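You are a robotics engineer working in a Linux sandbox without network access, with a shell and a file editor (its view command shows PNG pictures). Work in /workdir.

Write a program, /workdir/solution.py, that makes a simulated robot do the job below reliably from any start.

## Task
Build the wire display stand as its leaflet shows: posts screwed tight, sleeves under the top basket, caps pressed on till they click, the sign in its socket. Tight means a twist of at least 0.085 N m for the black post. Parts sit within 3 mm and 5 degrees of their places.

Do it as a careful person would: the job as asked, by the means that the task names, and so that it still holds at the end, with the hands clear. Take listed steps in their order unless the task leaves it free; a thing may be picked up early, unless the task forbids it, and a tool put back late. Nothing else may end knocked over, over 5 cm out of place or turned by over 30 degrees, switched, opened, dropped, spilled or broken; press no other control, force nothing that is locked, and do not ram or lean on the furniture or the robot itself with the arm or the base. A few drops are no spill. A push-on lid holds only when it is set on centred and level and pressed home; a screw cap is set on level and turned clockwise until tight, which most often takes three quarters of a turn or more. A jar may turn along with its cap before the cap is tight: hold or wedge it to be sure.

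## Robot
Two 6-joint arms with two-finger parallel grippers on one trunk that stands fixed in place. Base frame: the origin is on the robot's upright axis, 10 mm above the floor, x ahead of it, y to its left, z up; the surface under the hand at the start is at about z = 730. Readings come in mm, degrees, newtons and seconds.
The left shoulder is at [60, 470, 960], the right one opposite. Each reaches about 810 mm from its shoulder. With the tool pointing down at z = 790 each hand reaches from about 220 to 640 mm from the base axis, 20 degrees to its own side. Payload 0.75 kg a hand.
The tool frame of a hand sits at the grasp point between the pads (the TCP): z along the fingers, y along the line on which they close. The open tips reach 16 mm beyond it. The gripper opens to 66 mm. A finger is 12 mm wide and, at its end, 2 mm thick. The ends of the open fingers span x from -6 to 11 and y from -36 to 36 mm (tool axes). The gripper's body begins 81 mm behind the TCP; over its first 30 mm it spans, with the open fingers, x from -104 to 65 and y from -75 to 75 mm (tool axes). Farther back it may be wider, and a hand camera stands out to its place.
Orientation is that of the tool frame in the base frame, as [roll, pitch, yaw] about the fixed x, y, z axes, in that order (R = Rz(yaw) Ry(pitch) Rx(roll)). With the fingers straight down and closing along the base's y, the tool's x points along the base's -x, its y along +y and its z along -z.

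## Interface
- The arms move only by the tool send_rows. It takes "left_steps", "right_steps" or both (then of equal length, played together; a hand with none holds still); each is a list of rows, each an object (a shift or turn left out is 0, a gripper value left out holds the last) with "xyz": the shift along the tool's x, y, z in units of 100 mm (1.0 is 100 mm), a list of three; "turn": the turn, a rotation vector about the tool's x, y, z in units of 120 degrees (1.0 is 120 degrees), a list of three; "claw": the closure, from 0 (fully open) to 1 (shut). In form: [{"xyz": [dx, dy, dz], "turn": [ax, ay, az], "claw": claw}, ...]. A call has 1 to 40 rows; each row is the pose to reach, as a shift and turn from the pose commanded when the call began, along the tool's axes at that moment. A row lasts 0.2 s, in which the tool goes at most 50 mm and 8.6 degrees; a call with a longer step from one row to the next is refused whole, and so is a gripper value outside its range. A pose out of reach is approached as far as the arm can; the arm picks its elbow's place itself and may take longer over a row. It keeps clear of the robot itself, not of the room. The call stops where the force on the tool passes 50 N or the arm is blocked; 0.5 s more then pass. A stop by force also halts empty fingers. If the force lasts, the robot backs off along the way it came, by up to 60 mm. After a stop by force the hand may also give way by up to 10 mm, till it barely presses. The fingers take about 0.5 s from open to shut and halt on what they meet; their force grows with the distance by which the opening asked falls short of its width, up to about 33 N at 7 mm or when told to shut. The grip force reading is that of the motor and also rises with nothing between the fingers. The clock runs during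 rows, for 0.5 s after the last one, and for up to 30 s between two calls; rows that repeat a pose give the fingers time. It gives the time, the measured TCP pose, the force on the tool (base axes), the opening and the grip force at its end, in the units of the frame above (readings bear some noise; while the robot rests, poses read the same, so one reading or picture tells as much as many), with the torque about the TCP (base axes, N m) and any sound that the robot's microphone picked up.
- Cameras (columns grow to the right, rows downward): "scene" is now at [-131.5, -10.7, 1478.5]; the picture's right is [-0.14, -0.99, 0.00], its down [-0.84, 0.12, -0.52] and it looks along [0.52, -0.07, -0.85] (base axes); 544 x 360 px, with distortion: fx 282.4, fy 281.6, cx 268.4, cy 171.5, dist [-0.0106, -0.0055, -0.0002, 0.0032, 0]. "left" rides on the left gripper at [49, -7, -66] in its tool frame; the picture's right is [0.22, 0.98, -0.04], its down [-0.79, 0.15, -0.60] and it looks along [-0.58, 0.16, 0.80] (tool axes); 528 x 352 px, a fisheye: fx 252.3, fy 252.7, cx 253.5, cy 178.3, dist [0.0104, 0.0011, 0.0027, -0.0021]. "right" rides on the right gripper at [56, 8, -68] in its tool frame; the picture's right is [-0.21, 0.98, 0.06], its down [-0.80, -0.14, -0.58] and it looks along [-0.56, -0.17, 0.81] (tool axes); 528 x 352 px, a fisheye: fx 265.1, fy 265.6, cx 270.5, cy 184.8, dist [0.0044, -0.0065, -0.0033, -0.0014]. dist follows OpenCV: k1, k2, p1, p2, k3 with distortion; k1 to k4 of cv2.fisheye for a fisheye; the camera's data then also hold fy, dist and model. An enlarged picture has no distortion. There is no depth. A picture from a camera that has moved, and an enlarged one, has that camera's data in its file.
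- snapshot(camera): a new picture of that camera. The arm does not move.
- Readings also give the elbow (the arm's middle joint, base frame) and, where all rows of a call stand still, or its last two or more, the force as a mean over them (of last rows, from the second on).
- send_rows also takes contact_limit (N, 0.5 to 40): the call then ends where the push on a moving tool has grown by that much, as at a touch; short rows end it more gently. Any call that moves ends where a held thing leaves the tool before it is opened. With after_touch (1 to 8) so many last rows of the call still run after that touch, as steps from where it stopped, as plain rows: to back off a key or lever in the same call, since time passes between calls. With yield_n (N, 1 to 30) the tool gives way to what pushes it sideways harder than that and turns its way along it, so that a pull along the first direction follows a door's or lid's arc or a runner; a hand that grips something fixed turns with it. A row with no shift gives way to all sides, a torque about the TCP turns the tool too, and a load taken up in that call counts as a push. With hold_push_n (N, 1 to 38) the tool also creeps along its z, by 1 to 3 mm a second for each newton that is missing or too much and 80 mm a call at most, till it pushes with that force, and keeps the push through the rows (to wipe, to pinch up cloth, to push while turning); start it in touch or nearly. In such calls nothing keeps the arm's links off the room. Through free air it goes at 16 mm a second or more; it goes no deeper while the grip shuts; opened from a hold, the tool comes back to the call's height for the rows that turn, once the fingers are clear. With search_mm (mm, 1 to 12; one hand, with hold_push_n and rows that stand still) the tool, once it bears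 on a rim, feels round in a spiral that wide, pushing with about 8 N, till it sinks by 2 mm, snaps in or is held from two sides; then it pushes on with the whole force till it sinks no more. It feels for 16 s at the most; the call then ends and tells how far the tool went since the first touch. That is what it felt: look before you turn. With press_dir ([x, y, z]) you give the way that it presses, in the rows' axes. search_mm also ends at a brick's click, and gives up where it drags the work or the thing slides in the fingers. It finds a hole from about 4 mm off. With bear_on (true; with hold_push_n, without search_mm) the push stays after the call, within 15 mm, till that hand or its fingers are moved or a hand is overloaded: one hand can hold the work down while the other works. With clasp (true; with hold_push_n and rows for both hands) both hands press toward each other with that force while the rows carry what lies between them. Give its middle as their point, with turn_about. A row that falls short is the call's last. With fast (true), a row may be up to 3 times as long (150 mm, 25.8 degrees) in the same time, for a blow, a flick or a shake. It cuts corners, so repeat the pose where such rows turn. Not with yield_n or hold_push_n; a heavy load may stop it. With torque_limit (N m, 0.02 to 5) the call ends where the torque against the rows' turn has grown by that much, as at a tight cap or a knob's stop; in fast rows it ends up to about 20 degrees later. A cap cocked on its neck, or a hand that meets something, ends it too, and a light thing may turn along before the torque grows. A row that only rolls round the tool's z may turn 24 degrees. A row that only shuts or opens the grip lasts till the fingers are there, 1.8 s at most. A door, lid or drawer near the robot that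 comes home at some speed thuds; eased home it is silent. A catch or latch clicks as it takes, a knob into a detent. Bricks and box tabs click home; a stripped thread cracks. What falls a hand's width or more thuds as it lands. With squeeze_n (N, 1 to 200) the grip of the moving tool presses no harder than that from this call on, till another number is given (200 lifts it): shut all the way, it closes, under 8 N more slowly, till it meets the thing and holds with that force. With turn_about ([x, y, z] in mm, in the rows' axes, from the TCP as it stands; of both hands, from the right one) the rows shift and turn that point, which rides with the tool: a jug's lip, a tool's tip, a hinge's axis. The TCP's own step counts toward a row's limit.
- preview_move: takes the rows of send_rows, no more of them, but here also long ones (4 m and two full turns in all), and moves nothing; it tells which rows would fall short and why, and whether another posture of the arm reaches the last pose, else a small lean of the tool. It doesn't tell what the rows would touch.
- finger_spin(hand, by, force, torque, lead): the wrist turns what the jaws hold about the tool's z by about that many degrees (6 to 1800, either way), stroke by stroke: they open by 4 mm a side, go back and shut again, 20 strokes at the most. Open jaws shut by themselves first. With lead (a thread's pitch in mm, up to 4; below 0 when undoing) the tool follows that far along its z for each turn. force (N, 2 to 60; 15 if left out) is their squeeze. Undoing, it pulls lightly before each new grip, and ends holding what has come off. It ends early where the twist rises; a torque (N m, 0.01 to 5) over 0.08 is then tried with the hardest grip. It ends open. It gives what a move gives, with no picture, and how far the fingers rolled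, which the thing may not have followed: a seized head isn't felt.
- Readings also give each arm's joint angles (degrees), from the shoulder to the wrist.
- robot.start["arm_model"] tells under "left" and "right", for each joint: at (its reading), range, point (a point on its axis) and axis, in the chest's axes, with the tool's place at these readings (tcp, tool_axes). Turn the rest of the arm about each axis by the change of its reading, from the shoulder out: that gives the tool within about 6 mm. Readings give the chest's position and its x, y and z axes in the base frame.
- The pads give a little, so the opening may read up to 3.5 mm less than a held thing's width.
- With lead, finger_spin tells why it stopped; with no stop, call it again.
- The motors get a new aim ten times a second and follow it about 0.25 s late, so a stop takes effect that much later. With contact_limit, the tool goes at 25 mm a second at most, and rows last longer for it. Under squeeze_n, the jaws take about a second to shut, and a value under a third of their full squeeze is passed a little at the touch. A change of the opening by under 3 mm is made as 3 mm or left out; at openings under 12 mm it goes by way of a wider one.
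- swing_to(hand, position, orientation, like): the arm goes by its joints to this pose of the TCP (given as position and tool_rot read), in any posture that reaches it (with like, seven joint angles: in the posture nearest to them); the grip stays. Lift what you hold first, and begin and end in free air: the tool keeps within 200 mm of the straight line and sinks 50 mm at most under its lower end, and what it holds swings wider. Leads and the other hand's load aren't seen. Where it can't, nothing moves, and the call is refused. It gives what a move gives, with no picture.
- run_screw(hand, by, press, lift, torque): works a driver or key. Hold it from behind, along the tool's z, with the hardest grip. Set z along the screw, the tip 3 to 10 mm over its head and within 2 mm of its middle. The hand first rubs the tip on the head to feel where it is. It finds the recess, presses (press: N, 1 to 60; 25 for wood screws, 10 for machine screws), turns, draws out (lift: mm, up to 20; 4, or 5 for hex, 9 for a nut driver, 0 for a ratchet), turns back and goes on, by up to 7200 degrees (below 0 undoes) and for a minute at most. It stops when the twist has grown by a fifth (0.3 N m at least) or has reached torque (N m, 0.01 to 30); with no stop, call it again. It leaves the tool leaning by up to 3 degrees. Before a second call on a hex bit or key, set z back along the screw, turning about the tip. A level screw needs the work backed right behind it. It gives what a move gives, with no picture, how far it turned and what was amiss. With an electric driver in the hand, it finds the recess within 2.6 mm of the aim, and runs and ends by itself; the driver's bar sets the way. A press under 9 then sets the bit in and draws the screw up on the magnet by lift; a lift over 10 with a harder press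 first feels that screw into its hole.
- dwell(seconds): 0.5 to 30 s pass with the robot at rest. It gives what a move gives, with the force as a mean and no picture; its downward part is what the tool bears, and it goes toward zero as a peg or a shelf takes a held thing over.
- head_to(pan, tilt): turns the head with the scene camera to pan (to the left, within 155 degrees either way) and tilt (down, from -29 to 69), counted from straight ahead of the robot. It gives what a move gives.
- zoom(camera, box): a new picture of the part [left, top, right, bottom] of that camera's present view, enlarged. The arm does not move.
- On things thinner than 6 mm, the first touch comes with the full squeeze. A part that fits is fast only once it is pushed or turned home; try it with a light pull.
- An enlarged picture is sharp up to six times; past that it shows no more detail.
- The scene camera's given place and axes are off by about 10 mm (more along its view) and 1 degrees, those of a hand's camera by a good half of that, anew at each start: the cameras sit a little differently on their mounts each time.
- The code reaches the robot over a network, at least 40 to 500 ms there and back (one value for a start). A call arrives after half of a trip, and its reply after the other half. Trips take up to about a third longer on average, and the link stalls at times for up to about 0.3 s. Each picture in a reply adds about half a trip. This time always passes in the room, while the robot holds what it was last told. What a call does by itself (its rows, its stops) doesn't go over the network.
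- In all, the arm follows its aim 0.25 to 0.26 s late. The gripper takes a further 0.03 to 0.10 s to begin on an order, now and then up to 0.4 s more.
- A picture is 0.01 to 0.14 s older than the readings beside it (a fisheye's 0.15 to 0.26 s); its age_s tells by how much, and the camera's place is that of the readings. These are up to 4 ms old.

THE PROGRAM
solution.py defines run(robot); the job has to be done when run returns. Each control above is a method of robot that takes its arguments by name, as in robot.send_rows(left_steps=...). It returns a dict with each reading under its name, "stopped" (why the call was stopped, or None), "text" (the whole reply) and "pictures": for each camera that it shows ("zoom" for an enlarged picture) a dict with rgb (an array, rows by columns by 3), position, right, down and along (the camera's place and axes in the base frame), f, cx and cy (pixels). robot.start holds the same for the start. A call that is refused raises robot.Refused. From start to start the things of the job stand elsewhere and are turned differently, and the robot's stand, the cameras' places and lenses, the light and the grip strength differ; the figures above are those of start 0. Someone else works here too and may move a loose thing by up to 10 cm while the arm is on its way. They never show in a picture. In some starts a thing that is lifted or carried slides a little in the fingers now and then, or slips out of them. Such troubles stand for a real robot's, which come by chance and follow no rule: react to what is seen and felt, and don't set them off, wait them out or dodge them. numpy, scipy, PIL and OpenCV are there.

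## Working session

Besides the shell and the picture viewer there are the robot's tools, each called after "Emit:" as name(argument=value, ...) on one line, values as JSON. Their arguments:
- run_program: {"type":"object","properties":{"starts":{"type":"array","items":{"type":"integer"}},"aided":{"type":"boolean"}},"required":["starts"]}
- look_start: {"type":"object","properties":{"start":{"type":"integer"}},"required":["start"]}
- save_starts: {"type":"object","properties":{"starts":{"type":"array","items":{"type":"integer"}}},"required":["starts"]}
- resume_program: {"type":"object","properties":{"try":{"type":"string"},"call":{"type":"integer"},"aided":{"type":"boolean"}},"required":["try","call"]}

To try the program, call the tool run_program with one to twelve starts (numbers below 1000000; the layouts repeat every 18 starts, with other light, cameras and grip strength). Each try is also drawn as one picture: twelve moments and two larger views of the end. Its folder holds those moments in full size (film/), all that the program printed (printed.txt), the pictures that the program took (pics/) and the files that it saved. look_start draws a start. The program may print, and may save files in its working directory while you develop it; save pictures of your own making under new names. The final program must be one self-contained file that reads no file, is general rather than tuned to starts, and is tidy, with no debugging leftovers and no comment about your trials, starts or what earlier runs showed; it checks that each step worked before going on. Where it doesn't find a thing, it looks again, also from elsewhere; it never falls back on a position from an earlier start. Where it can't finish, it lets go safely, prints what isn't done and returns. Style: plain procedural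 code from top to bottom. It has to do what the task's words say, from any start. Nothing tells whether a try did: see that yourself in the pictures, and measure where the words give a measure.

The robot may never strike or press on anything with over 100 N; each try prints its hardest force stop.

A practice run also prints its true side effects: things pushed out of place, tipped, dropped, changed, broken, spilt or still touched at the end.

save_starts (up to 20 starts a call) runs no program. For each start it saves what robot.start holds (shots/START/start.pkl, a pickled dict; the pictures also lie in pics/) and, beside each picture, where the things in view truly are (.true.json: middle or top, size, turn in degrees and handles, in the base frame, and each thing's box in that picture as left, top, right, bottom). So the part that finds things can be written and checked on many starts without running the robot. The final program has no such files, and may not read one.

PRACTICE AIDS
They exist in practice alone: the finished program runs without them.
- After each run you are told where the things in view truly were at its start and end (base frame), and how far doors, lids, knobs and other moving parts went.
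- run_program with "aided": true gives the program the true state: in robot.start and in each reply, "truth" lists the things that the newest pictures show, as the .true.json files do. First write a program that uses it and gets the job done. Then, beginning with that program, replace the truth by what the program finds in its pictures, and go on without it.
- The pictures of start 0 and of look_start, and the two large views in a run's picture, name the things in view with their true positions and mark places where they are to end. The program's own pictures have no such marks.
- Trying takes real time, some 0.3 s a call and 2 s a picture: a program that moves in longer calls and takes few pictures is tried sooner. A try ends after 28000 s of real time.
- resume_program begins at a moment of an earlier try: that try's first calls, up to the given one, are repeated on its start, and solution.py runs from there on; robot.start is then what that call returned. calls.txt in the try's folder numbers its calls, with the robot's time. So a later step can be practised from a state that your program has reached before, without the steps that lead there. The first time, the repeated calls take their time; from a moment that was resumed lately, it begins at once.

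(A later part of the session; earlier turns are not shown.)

View /workdir/tmp/s.png

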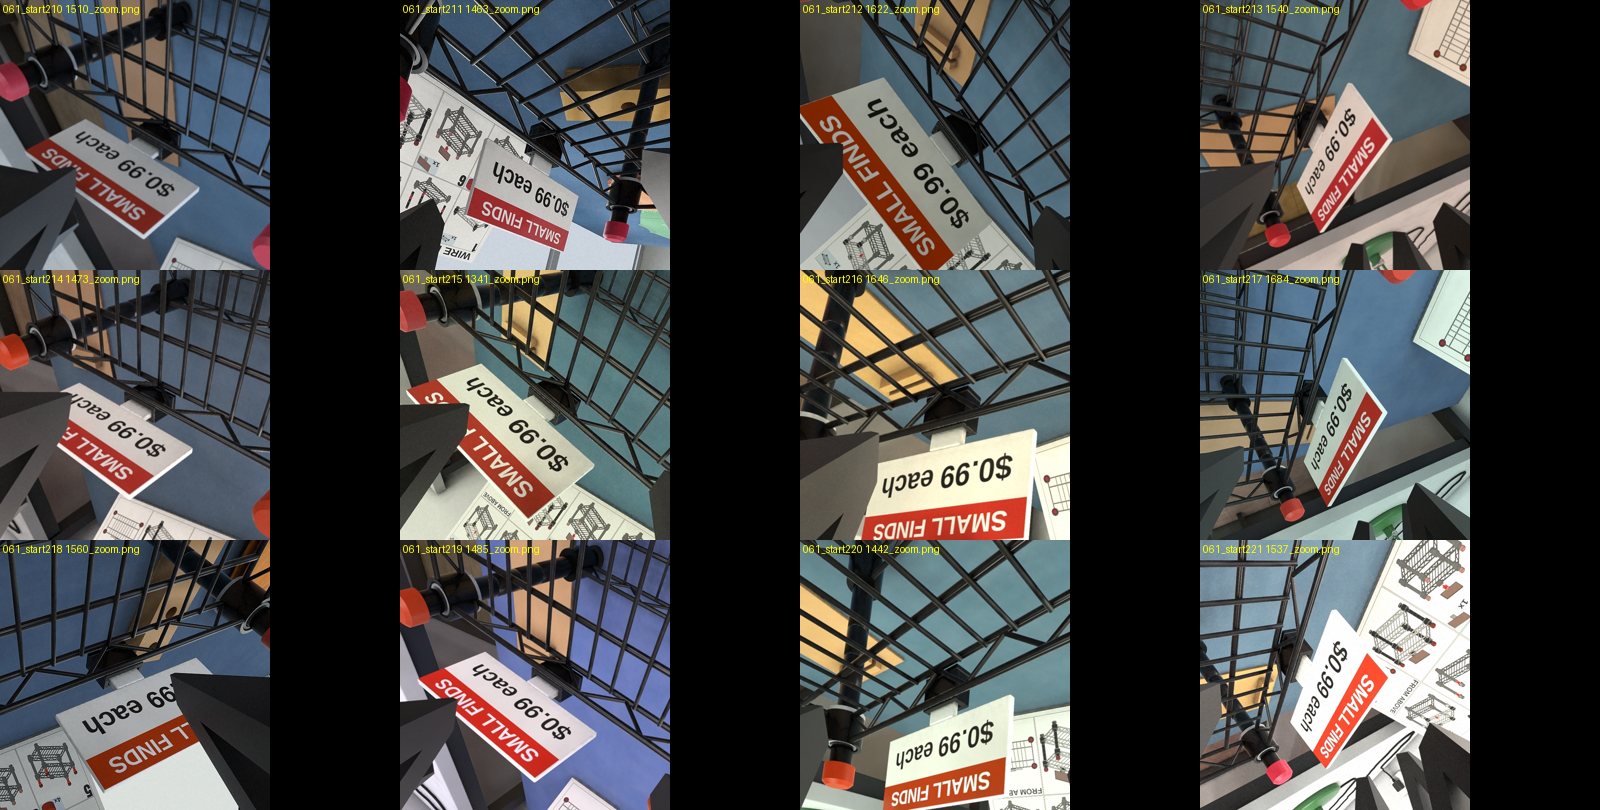

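```bash
cd /workdir && sed -n 420,900p solution.py
```

```text
def lathe(profile, places=(ORIGIN,)):
    """Upright rods from (bottom, top, bottom radius, top radius) rows."""
    return [rod((x, y, z0), (x, y, z1), r0, r1) for x, y, _ in places for z0, z1, r0, r1 in profile]


def wire_shelf(z):
    rods = [rod((x, -60, z + 4.3), (x, 60, z + 4.3), 1.2) for x in WIRE_PITCH * np.arange(-4, 5)]
    heights = (z + 1.95, z + 21.7)
    xs, ys = np.linspace(-96.6, 96.6, 9), np.linspace(-46.6, 46.6, 5)
    for s in (1, -1):
        for h in heights:
            rods += [rod((-97, 60 * s, h), (97, 60 * s, h), 1.8), rod((110 * s, -47, h), (110 * s, 47, h), 1.8)]
        rods.append(rod((-110, 30 * s, z + 1.8), (110, 30 * s, z + 1.8), 1.8))
        rods += [rod((xs[k], 60 * s, heights[k % 2]), (xs[k + 1], 60 * s, heights[1 - k % 2]), 1.3) for k in range(8)]
        rods += [rod((110 * s, ys[k], heights[k % 2]), (110 * s, ys[k + 1], heights[1 - k % 2]), 1.3) for k in range(4)]
    return rods


SHAPES = {
    "base": lathe([(0, 4.4, 11, 11), (4.4, 16.8, 7.6, 7.6), (16.8, 41.6, 13.4, 13.4), (41.6, STUD_FOOT, 7.8, 7.8)], CORNERS)
    + wire_shelf(SHELF_HEIGHT),
    "basket": lathe([(0, 24.1, 14, 14)], CORNERS) + wire_shelf(0.0),
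    "post": lathe([(0, RING_TOP - 1.4, 7.94, 7.94), (RING_TOP - 1.4, RING_TOP, 10.18, 10.18),
                   (RING_TOP, POST_LENGTH - 0.9, 7.94, 7.94), (POST_LENGTH - 0.9, POST_LENGTH, 7.94, 6.94)]),
    "sleeve": lathe([(0, FLANGE, 13.9, 13.9), (FLANGE, SLEEVE_TOP, 11, 10.14)]),
    "cap": lathe([(0, 12.9, 10.8, 10.8), (12.9, CAP_TOP, 10.8, 8)]),
}


def circle(radius, z):
    return rot_z(np.arange(0, 361, 15.0)) @ [radius, 0, z]


def box_edges(low, high):
    """The twelve edges of a box, each with the ways that the faces on both sides of it look."""
    middle, half = np.add(low, high) / 2, np.subtract(high, low) / 2
    return [(middle + half * (one * first + other * second + np.outer((-1, 1), along)), one * first, other * second)
            for along, first, second in (np.roll(np.eye(3), k, axis=0) for k in range(3)) for one, other in grid((-1, 1), (-1, 1))]


PLATE = box_edges((-50, -1.9, PLATE_FOOT), (50, 1.9, SIGN_TOP))
BAND = [(grid((-49.6, 49.6), (2 * side,), (BAND_FOOT, SIGN_TOP - 0.4))[[0, 1, 3, 2, 0]], [0, side, 0], ORIGIN) for side in (1, -1)]

# Lines of points that show where just one of the two faces beside them looks toward the camera.
LINES = {"post": [(circle(6.94, POST_LENGTH), UP, ORIGIN)],
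         "sleeve": [(circle(8.42, SLEEVE_TOP), UP, ORIGIN), (circle(8.42, 0), -UP, ORIGIN)],
         "cap": [(circle(8, CAP_TOP), UP, ORIGIN), (circle(8.2, 0), -UP, ORIGIN)],
         "plate": [(line, *np.multiply(faces, [1, line[:, 2].max() < SIGN_TOP, 1])) for line, *faces in PLATE],
         "ridge": [(grid((-50, 50), (-2.7, 2.7), (SIGN_TOP,)), UP, ORIGIN)],
         "sign": PLATE + BAND + box_edges((-TONGUE, -1.9, 0), (TONGUE, 1.9, PLATE_FOOT))}
# Points that are red, and the way that their face looks.
PAINT = {"cap": [(circle(5, 16), UP)],
         "sign": [(grid(np.linspace(-47, 47, 20), (2 * side,), (59.3, 73.7)), [0, side, 0]) for side in (1, -1)]}


def rods_of(job, kind):
    return np.array(SHAPES.get(kind, [])).reshape(-1, 8) * job["scale"]


def shape_of(job, kind):
    return rods_of(job, kind), [(line * job["scale"], np.array(faces)) for line, *faces in LINES.get(kind, [])]


def lying_pose(job, kind):
    """How a round part lies on its side, with its middle over the origin and its top toward x."""
    top, tilt, height = {"post": (POST_LENGTH, 89.0, 8.0), "sleeve": (SLEEVE_TOP, 99.3, 14.2), "cap": (CAP_TOP, 90.0, 10.8)}[kind]
    return pose(rot_y(tilt), np.array([-top / 2, 0, height]) * job["scale"])


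def things_of(job, *kinds):
    return [thing for thing in job["things"] if thing["kind"] in kinds]


def in_state(things, *states):
    return [thing for thing in things if thing["state"] in states]


def is_fallen_sign(thing):
    return thing["kind"] == "sign" and bool(abs(thing["pose"][2, 1]) > 0.7)


def points_along(rods, spacing):
    """Points on the rods' axes, with the radius there and the length that each stands for."""
    points = []
    for one in rods:
        span = length(one[3:6] - one[:3])
        count = int(np.ceil(span / spacing))
        points += [[*(one[:3] + t * (one[3:6] - one[:3])), one[6], span / count] for t in (np.arange(count) + 0.5) / count]
    return np.array(points)


def outer_points(job, thing):
    """The corners of a box round a thing."""
    balls = thing_balls(job, thing["kind"])
    return apply(thing["pose"], grid(*zip((balls[:, :3] - balls[:, 3:]).min(0), (balls[:, :3] + balls[:, 3:]).max(0))))


# ---------------------------------------------------------------- keeping clear of things

# Balls (x, y, z, radius) that cover one finger, from its pad outward, and the rest of the hand.
FINGER_BALLS = np.array([[0, 1, 13, 3], [5, 1, 13, 3], [-1, 2.5, 6, 4], [6, 2.5, 6, 4], [-3, 4, -2, 5], [8, 4, -2, 5],
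                         [-5, 6, -12, 6.5], [9, 6, -12, 6.5], [-8, 10, -25, 9], [10, 10, -25, 9],
                         [-11, 16, -42, 13], [12, 16, -42, 13], [-13, 20, -62, 18], [13, 20, -62, 18]])
HAND_BALLS = np.vstack([grid((-6, 6), (-61, -44, -27, 27, 44, 61), (-89,), (16,)), grid((-15, 15), (-12, 12), (-96,), (22,)),
                        [[-88, -8, -115, 32], [-88, 8, -115, 32], [-50, 0, -135, 25], [42, 0, -110, 16],
                         [0, 0, -125, 40], [0, 0, -160, 38], [0, 0, -200, 38]]])
JOINT_TRAVEL = np.array([9.0, 9.0, 7.0, 3.0, 4.5, 2.5])     # mm that the hand goes for a degree of each joint


def prism(centre, yaw, half, rounding, bottom, top):
    """An upright obstacle whose ground plan is a rectangle, widened all round by the rounding."""
    return [centre[0], centre[1], np.cos(np.radians(yaw)), np.sin(np.radians(yaw)), *half, rounding, bottom, top]


def ball_gaps(balls, prisms):
    """Distance of each ball from the nearest prism."""
    x, y, z, radius = np.moveaxis(balls, -1, 0).astype(np.float32)
    gap = np.full(x.shape, 1000.0, np.float32)
    for cx, cy, c, s, half_x, half_y, rounding, bottom, top in np.float32(prisms):
        along = np.maximum(np.abs(c * (x - cx) + s * (y - cy)) - half_x, 0)
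        across = np.maximum(np.abs(c * (y - cy) - s * (x - cx)) - half_y, 0)
        beside = np.maximum(np.sqrt(along ** 2 + across ** 2) - rounding, 0)
        beyond = np.maximum(np.maximum(bottom - z, z - top), 0)
        gap = np.minimum(gap, np.sqrt(beside ** 2 + beyond ** 2))
    return gap - radius


def placed_balls(frame, balls):
    centres = apply(frame, balls[:, :3])
    return np.concatenate([centres, np.broadcast_to(balls[:, 3:], centres.shape[:-1] + (1,))], -1)


def hand_balls(job, hand, opening=None):
    """Balls that cover a hand, in the tool's frame: as it is now with its load, or empty at a given opening."""
    arm = job[hand]
    finger = FINGER_BALLS + [0, (arm["width"] if opening is None else opening) / 2, 0, 0]
    camera = np.append(apply(arm["mount"], [0, 0, -9.0]), 15.0)
    balls = [finger, finger * [1, -1, 1, 1], HAND_BALLS, [camera, (camera + [42, 0, -110, 11]) / 2]]
    if opening is None and arm["load"]:
        balls.append(placed_balls(arm["load"]["held"], thing_balls(job, arm["load"]["kind"])))
    return np.vstack(balls)


def arm_balls(hand, q, balls):
    tool, points, _ = chain(hand, q)
    share = np.linspace(0.15, 1.0, 7)[:, None]
    fore = points[..., 3:4, :] * (1 - share) + points[..., 2:3, :] * share
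    return np.concatenate([placed_balls(tool, balls), np.insert(fore, 3, 38.0, axis=-1)], -2)


def clearance(job, hand, q, balls, prisms):
    """Least distance of an arm at joint angles q from the prisms."""
    return ball_gaps(arm_balls(hand, q, balls), prisms).min(-1)


def gap_to_other_arm(job, hand, q, balls, drop=0.0):
    """Least distance of an arm at joint angles q from the other one, which may yet come down by the given drop."""
    mine = arm_balls(hand, q, balls).astype(np.float32)
    gap = np.full(mine.shape[:-1], 1000.0)
    for ball in arm_balls(OTHER[hand], true_joints(job, OTHER[hand]), hand_balls(job, OTHER[hand])).astype(np.float32):
        x, y, z = np.moveaxis(mine[..., :3] - ball[:3], -1, 0)
        gap = np.minimum(gap, np.sqrt(x ** 2 + y ** 2 + (z - np.clip(z, -drop, 0)) ** 2) - ball[3])
    return (gap - mine[..., 3]).min(-1) - 10.0


def free_room(job, hand, q, balls, prisms):
    return np.minimum(clearance(job, hand, q, balls, prisms), gap_to_other_arm(job, hand, q, balls))


def waypoints(hand, ends, count, chance):
    """Postures by chance round the way between two, above both and level with them, in the order of their detours."""
    spread = np.array([12, 12, 15, 25, 25, 30]) * chance.uniform(0.2, 2.0, (count, 1))
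    between = ends[0] + (ends[1] - ends[0]) * np.clip(chance.uniform(-0.3, 1.3, (count, 1)), 0, 1)
    between += spread * (chance.normal(size=(count, 6)) - [0, 1, 0.3, 0, 0, 0])
    tools, rises = forward(hand, ends)[np.arange(count) % 2], chance.uniform(0.15, 1, (count, 1)) ** 2
    above = pose(rot_of(15 * rises * chance.normal(size=(count, 3))) @ tools[:, :3, :3],
                 tools[:, :3, 3] + 250 * rises * chance.normal(UP, 0.25, (count, 3)))
    level = forward(hand, between[:count // 3])
    level[:, 2, 3] = chance.normal(tools[:len(level), 2, 3], 20.0)
    q = np.vstack([np.clip(between, JOINT_LOW, JOINT_HIGH), joints_for(hand, above[:count // 3]), joints_for(hand, level)])
    q = q[(np.abs(q[:, 4]) > 10) & (q[:, 2] < 142) & (forward(hand, q)[:, 0, 3] > 190)]
    return q[np.argsort(length((q[:, None] - ends) * JOINT_TRAVEL).sum(1))]


def route(job, hand, goal):
    """Joint angles to pass, one after the other, on a clear way to the goal."""
    ends, balls, prisms = np.array([true_joints(job, hand), goal]), hand_balls(job, hand), obstacles(job)

    def gaps(q):
        return np.stack([clearance(job, hand, q, balls, prisms), gap_to_other_arm(job, hand, q, balls)], -1)

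    def is_clear(first, last):
        qs = np.linspace(first, last, 3 + int(length((last - first) * JOINT_TRAVEL) / 12))
        heights = forward(hand, qs)[:, 2, 3]
        needed = np.min(at_ends - 1.0 + length((qs[:, None] - ends) * JOINT_TRAVEL)[..., None] * margin / 240, axis=1)
        too_heavy = last[1] < first[1] - 1 and burden(job, hand, qs[-len(qs) // 2:])[:, 1].max() > SHOULDER_STRENGTH
        return heights.min() > min(heights[0], heights[-1]) - 30 and not too_heavy and np.all(gaps(qs) >= np.minimum(needed, margin))

    at_ends = gaps(ends)
    for count, margin in ((150, 20.0), (400, 12.0), (900, 6.0)):
        if is_clear(*ends):
            return [goal]
        nodes = waypoints(hand, ends, count, job["chance"])
        nodes = np.vstack([ends, nodes[(gaps(nodes).min(-1) > margin + 6) & (burden(job, hand, nodes)[:, 1] < SHOULDER_STRENGTH)]])
        links, groups = np.zeros((len(nodes),) * 2), np.arange(len(nodes))
        for new in range(2, len(nodes)):
            spans = length((nodes[:new] - nodes[new]) * JOINT_TRAVEL)
            for old in {0, 1, *np.argsort(spans)[:4]}:
                pair = [new, old] if groups[old] == groups[1] else [old, new]
                if groups[0] != groups[1] and groups[old] != groups[new] and is_clear(*nodes[pair]):
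                    links[old, new], groups[groups == groups[new]] = spans[old], groups[old]
        if groups[0] == groups[1]:
            onward, path = dijkstra(links, directed=False, indices=1, return_predecessors=True)[1], [0]
            while path[-1] != 1:
                path.append(onward[path[-1]])
                if len(path) > 2 and is_clear(nodes[path[-3]], nodes[path[-1]]):
                    del path[-2]
            return nodes[path[1:]]
    raise Trouble("the %s arm finds no clear way" % hand)


def thing_balls(job, kind):
    """Balls that cover a thing, in its own frame."""
    if kind in ("base", "basket"):
        balls = grid(np.linspace(-110, 110, 9), np.linspace(-60, 60, 5), (12,), (14,))
        if kind == "base":
            balls = np.vstack([balls + [0, 0, SHELF_HEIGHT, 0], balls - [0, 0, 4, 3], np.insert(CORNERS + 57 * UP, 3, 11.0, axis=1)])
    elif kind == "sign":
        balls = np.vstack([grid(np.linspace(-42, 42, 6), (0,), (38, 53, 68), (8,)), grid((-5, 5), (0,), (6, 18), (6,))])
    else:
        balls = {"post": grid((0,), (0,), np.linspace(9, 141, 11), (9.5,)), "cap": np.array([[0, 0, 8, 12.0]]),
                 "sleeve": np.array([[0, 0, 9, 15.0], [0, 0, 17, 12.0]])}[kind]
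    return balls * job["scale"]


def box_in(frame, centre, half, rounding, bottom, top):
    """A prism given in a frame that stands about upright."""
    middle = apply(frame, [*centre[:2], (bottom + top) / 2])
    return prism(middle, yaw_of(frame), half, rounding, frame[2, 3] + bottom, frame[2, 3] + top)


# Front and left side from the table's corner, bottom and top: the side table's slab and frame, and what stands on it.
SIDE_TABLE = ((-50, -10, 130, 162), (-20, -40, -700, 162), (180, -40, 0, 210), (180, -80, 0, 700), (70, -260, 0, 300),
              (40, 130, 490, 700))


def room_prisms(job):
    """The table, the robot's bench, the leaflet, and the higher table with its lamp beyond the table's right edge."""
    corner = shift(UP * job["table"]) @ job["corner"]
    return [prism((600, 0), 0, (2000, 2000), 0, 0, job["table"]),
            prism((-100, 0), 0, (310, 2000), 0, 0, 840),
            prism((1290, 0), 0, (500, 2000), 0, 0, job["table"] + 300),
            *(box_in(corner, (front + 500, left - 500), (500, 500), 0, bottom, top) for front, left, bottom, top in SIDE_TABLE)]


def thing_prisms(job, kind, frame):
    """Prisms that cover a thing, and the room under the basket, where a hand would be caught."""
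    if tilt_of(frame) > 20:
        return [prism(ball, 0, (0, 0), ball[3], ball[2] - ball[3], ball[2] + ball[3])
                for ball in placed_balls(frame, thing_balls(job, kind))]
    boxes = {"base": [(0, 0, 112, 62, 0, SHELF_HEIGHT, SHELF_HEIGHT + 24)] + [(x, y, 0, 0, 13, 0, STUD_TOP) for x, y, _ in CORNERS],
             "basket": [(0, 0, 112, 62, 0, -120, 24), (0, 66, 14, 6, 0, 0, 26)] + [(x, y, 0, 0, 14, -120, 24) for x, y, _ in CORNERS],
             "sign": [(0, 0, 50, 2 + 0.4 * tilt_of(frame), 0, PLATE_FOOT, SIGN_TOP), (0, 0, TONGUE, 2, 0, 0, PLATE_FOOT)],
             "post": [(0, 0, 0, 0, 10, 0, POST_LENGTH)], "sleeve": [(0, 0, 0, 0, 13, 0, 26)], "cap": [(0, 0, 0, 0, 11, 0, 16)]}
    return [box_in(frame, box[:2], box[2:4], *box[4:]) for box in np.array(boxes[kind]) * job["scale"]]


def fixture_prisms(fixture):
    return [box_in(fixture["pose"] @ frame, (0, 0), half, 0, -BOARD_TOP, top) for frame, half, top in fixture["boxes"]]


def obstacles(job, ignore=()):
    """All that stands in the arms' way. Till the table has been surveyed, the arms keep high above it."""
    prisms = room_prisms(job) + [prism((740, 0), 0, (500, 2000), 0, 0, job["table"] + 165)] * (not job["surveyed"])
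    for thing in job["fixtures"] + job["things"]:
        if thing["state"] not in ("held", "lost") and not any(thing is other for other in ignore):
            prisms += fixture_prisms(thing) if "boxes" in thing else thing_prisms(job, thing["kind"], thing["pose"])
    return prisms


# ---------------------------------------------------------------- pictures

# Cross sections of a finger: z, least and most x, inner and outer y from the pad.
FINGER_SECTIONS = np.array([[16.5, -3.5, 8.5, 0, 2.5], [-5, -10, 14, 0, 11], [-55, -26, 27, 4, 31], [-75, -28, 29, 4, 37]])


def middle_pixel(pic):
    return np.array([pic["cx"], pic["cy"]]) - (0.75 if pic.get("model") == "fisheye" else 0.5)


def project(pic, points):
    """Pixels of points given in the camera's frame."""
    x, y, z = points[..., 0], points[..., 1], points[..., 2]
    if pic.get("model") == "fisheye":
        off = np.maximum(np.hypot(x, y), 1e-9)
        angle = np.minimum(np.arctan2(off, z), 1.45)
        gain = angle * np.polyval(np.append(pic["dist"][::-1], 1.0), angle ** 2) / off
    else:
        gain = 1.0 / np.maximum(z, 0.15 * np.hypot(x, y) + 1e-9)
    return np.stack([pic["f"] * gain * x, pic.get("fy", pic["f"]) * gain * y], -1) + middle_pixel(pic)


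def rays(pic, pixels):
    """Unit directions, in the camera's frame, through these pixels."""
    pixels = np.asarray(pixels, float) - middle_pixel(pic)
    x, y = pixels[..., 0] / pic["f"], pixels[..., 1] / pic.get("fy", pic["f"])
    if pic.get("model") != "fisheye":
        return unit(np.stack([x, y, np.ones_like(x)], -1))
    angle = bent = np.maximum(np.hypot(x, y), 1e-9)
    for _ in range(6):
        angle = bent / np.polyval(np.append(pic["dist"][::-1], 1.0), np.minimum(angle, 1.45) ** 2)
    return np.stack([np.sin(angle) * x / bent, np.sin(angle) * y / bent, np.cos(angle)], -1)


def pixels_of(pic, points):
    return project(pic, apply(inverse(pic["pose"]), points))


def sample(image, pixels, outside=None):
    """The image's values at these pixels; beyond its border, the given value or else the nearest one."""
    flat = np.asarray(pixels, np.float32).reshape(-1, 2)
    padded = np.zeros((-(-max(len(flat), 1) // 1000) * 1000, 2), np.float32)
    padded[:len(flat)] = flat
    out = cv2.remap(image, padded.reshape(-1, 1000, 2), None, cv2.INTER_LINEAR, borderValue=outside or 0,
                    borderMode=cv2.BORDER_REPLICATE if outside is None else cv2.BORDER_CONSTANT)
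    return out.reshape((-1,) + image.shape[2:])[:len(flat)].reshape(np.shape(pixels)[:-1] + image.shape[2:])


def disc(radius):
    return cv2.getStructuringElement(cv2.MORPH_ELLIPSE, (2 * int(radius) + 1,) * 2)


def hidden_pixels(pic, mount):
    """Mask of the hand's own fingers and of the fisheye's dark corners."""
    mask = np.zeros(pic["rgb"].shape[:2], np.uint8)
    if pic.get("model") == "fisheye":
        mask = cv2.circle(mask + 255, (int(pic["cx"]), int(pic["cy"])), 262, 0, -1)
    for side in (1, -1):
        for first, last in zip(FINGER_SECTIONS, FINGER_SECTIONS[1:]):
            points = [[x, side * (pic["width"] / 2 + y), z] for z, least, most, *ys in np.linspace(first, last, 6)
                      for x in np.linspace(least, most, 4) for y in ys]
            pixels = np.round(project(pic, apply(inverse(mount), points))).astype(np.int32)
            cv2.fillConvexPoly(mask, cv2.convexHull(pixels), 255)
    return cv2.dilate(mask, disc(1 + pic["f"] / 150))


def locate_camera(job, pic):
    arm = job[pic["hand"]]
    pic["tool"] = forward(pic["hand"], pic["q"] + joint_errors(arm["errors"], pic["gravity"], pic["way"]))
    pic["pose"] = pic["tool"] @ arm["mount"]
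    pic["hidden"] = hidden_pixels(pic, arm["mount"])
    for ball in placed_balls(inverse(pic["pose"]), pic["other arm"]):
        if ball[2] > 1.5 * ball[3]:
            pixels = project(pic, ball[:3] + 1.15 * ball[3] * unit(grid(*[(-1, 0, 1)] * 3)))
            cv2.fillConvexPoly(pic["hidden"], cv2.convexHull(np.round(pixels).astype(np.int32)), 255)
    return pic


def take_picture(job, hand, points=None, least=45):
    """A picture from a hand's camera: the whole view, or enlarged round the given points."""
    arm = job[hand]
    rest(job)
    if points is None:
        pic = job["robot"].snapshot(camera=hand)["pictures"][hand]
    else:
        size = np.array(arm["lens"]["rgb"].shape[1::-1])
        pixels = project(arm["lens"], apply(inverse(true_tool(job, hand) @ arm["mount"]), np.reshape(points, (-1, 3))))
        pixels = np.clip(pixels, 0, size)
        half = np.clip(np.ptp(pixels, axis=0).max() / 2 + 12, least, 140)
        middle = np.clip((pixels.min(0) + pixels.max(0)) / 2, half + np.array([30, 0]), size - half - [30, 0])
        pic = job["robot"].zoom(camera=hand, box=[int(v) for v in (*(middle - half), *(middle + half))])["pictures"]["zoom"]
    other = OTHER[hand]
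    pic["other arm"] = arm_balls(other, true_joints(job, other), hand_balls(job, other, job[other]["width"]))
    return locate_camera(job, dict(pic, hand=hand, **{key: arm[key] for key in ("q", "way", "gravity", "width")}))


def tints(pic):
    """The picture's colours as shares of the blue table's, which takes out exposure and colour cast."""
    if "tints" not in pic:
        colours = cv2.GaussianBlur(pic["rgb"].astype(np.float32), (0, 0), 0.6) + 2
        some = colours[::4, ::4][pic["hidden"][::4, ::4] == 0]
        blue = some[(some[:, 2] > 1.14 * some[:, 0]) & (some[:, 2] > 0.9 * some[:, 1]) & (some[:, 2] > 62)]
        if len(blue) < 0.03 * len(some):
            blue = np.percentile(some, 85, axis=0, keepdims=True) * [0.45, 0.6, 0.8]
        pic["tints"] = colours / np.percentile(blue, 60, axis=0).astype(np.float32)
    return pic["tints"]


def is_red(colours, least):
    red, green, blue = np.moveaxis(np.log(colours), -1, 0)
    return (red - green + 0.5 * np.maximum(blue - green, -0.9) > least) & (red > -0.3)


# ---------------------------------------------------------------- fitting shapes made of round rods to pictures

def moved(frame, rods):
    return np.hstack([apply(frame, rods[:, :3]), apply(frame, rods[:, 3:6]), rods[:, 6:]])


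def circle_axes(rods):
    axis = unit(rods[:, 3:6] - rods[:, :3])
    across = unit(np.cross(axis, rods[:, :3] + [1e-4, 2e-4, 0.0]))
    return axis, across, np.cross(axis, across)


def silhouette(pic, shape, frame, fine=1):
    """Mask of the pixels that a shape covers at this pose in the camera's frame."""
    mask = np.zeros(np.array(pic["rgb"].shape[:2]) * fine, np.uint8)
    rods = moved(frame, shape[0])
    pieces = [apply(frame, np.linspace(line[:-1], line[1:], 5).reshape(-1, 3)) for line, _ in shape[1]]
    _, across, toward = circle_axes(rods)
    turn = np.linspace(0, 2 * np.pi, 28, endpoint=False)[:, None]
    for one, ring in zip(rods, across[:, None] * np.cos(turn) + toward[:, None] * np.sin(turn)):
        t = np.linspace(0, 1, 2 + int(length(one[3:6] - one[:3]) / 30))[:, None, None]
        points = one[:3] + t * (one[3:6] - one[:3]) + ring * (one[6] + t * (one[7] - one[6]))
        pieces += list(np.hstack([points[:-1], points[1:]]))
    for points in pieces:
        if points[:, 2].min() > 5:
            pixels = np.round(((project(pic, points) + 0.5) * fine - 0.5) * 8).astype(np.int32)
            cv2.fillConvexPoly(mask, cv2.convexHull(pixels), 255, shift=3)
    return mask


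def outline(pic, rods):
    """Points, tangents and outward normals along the contours of rods, as the camera sees them."""
    axis, across, toward = circle_axes(rods)
    span = length(rods[:, 3:6] - rods[:, :3])
    spacing = 2.5 * length(rods[:, :3] + rods[:, 3:6]) / pic["f"]
    slope = (rods[:, 7] - rods[:, 6]) / span
    level = -np.sum(rods[:, :3] * axis, axis=1)
    lean = (rods[:, 6] + slope * level) / np.maximum(-np.sum(rods[:, :3] * toward, axis=1), 1e-6)
    pieces = []
    counts = np.clip(np.round(span / spacing), 0, 70).astype(int)
    i = np.repeat(np.arange(len(rods)), counts)
    t = np.concatenate([(np.arange(n) + 0.5) / max(n, 1) for n in counts])[:, None]
    s = np.clip(lean[i], -1, 1)[:, None]
    for side in (1.0, -1.0):
        out = side * across[i] * np.sqrt(1 - s ** 2) + toward[i] * s
        points = rods[i, :3] + t * span[i, None] * axis[i] + out * (rods[i, 6:7] + t * (rods[i, 7:8] - rods[i, 6:7]))
        pieces.append((points, unit(axis[i] + out * slope[i, None]), out, np.abs(lean[i]) < 1))
    counts = np.where(rods[:, 6] > 3.0, np.clip(2 * np.pi * rods[:, 6] / spacing, 16, 120), 0).astype(int)
    i = np.repeat(np.arange(len(rods)), counts)
    turn = np.concatenate([2 * np.pi * (np.arange(n) + 0.5) / max(n, 1) for n in counts])[:, None]
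    out = across[i] * np.cos(turn) + toward[i] * np.sin(turn)
    for end, sign in ((0, -1.0), (1, 1.0)):
        points = rods[i, 3 * end:3 * end + 3] + out * rods[i, 6 + end, None]
        face_seen, wall_seen = sign * (level[i] - end * span[i]) > 0, np.sin(turn[:, 0]) > lean[i]
        pieces.append((points, np.cross(axis[i], out), out + sign * axis[i], face_seen != wall_seen))
    points, tangents, outward, real = (np.concatenate(piece) for piece in zip(*pieces))
    normals = unit(np.cross(points, tangents))
    normals *= np.sign(np.sum(normals * outward, axis=1))[:, None]
    return points[real], tangents[real], normals[real]


def contour_pixels(pic, points, tangents, normals):
    """Pixels of contour points, the outward direction there, and the pixels to a millimetre."""
    pixels = project(pic, points)
    along = unit(project(pic, points + 0.1 * tangents) - pixels)
    out = np.stack([-along[:, 1], along[:, 0]], -1)
    gain = np.sum(out * (project(pic, points + 0.1 * normals) - pixels), axis=1) * 10
    return pixels, out * np.sign(gain)[:, None], np.abs(gain)


def visible_outline(pic, shape, frame, hidden):
    """The points of a shape's contour and of its faces' edges that are in view, with tangents and normals."""
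    pieces = [np.zeros((3, 0, 3))]
    if len(shape[0]):
        contour = np.array(outline(pic, moved(frame, shape[0])))
        pixels, out, _ = contour_pixels(pic, *contour)
        own = silhouette(pic, shape, frame, 2)
        pieces.append(contour[:, np.all([sample(own, (pixels + gap * out) * 2 + 0.5) < 100 for gap in (1.5, 3.0)], axis=0)])
    for line, faces in shape[1]:
        line = apply(frame, line)
        for first, last in zip(line, line[1:]):
            if np.sum(faces @ frame[:3, :3].T @ unit(first) < (-0.12 if len(shape[0]) else 0.0)) == 1:
                count = 1 + int(length(project(pic, last) - project(pic, first)) / 5)
                points = first + (last - first) * (np.arange(count)[:, None] + 0.5) / count
                tangents = np.tile(unit(last - first), (count, 1))
                pieces.append(np.array([points, tangents, unit(np.cross(points, tangents))]))
    contour = np.concatenate(pieces, axis=1)
```

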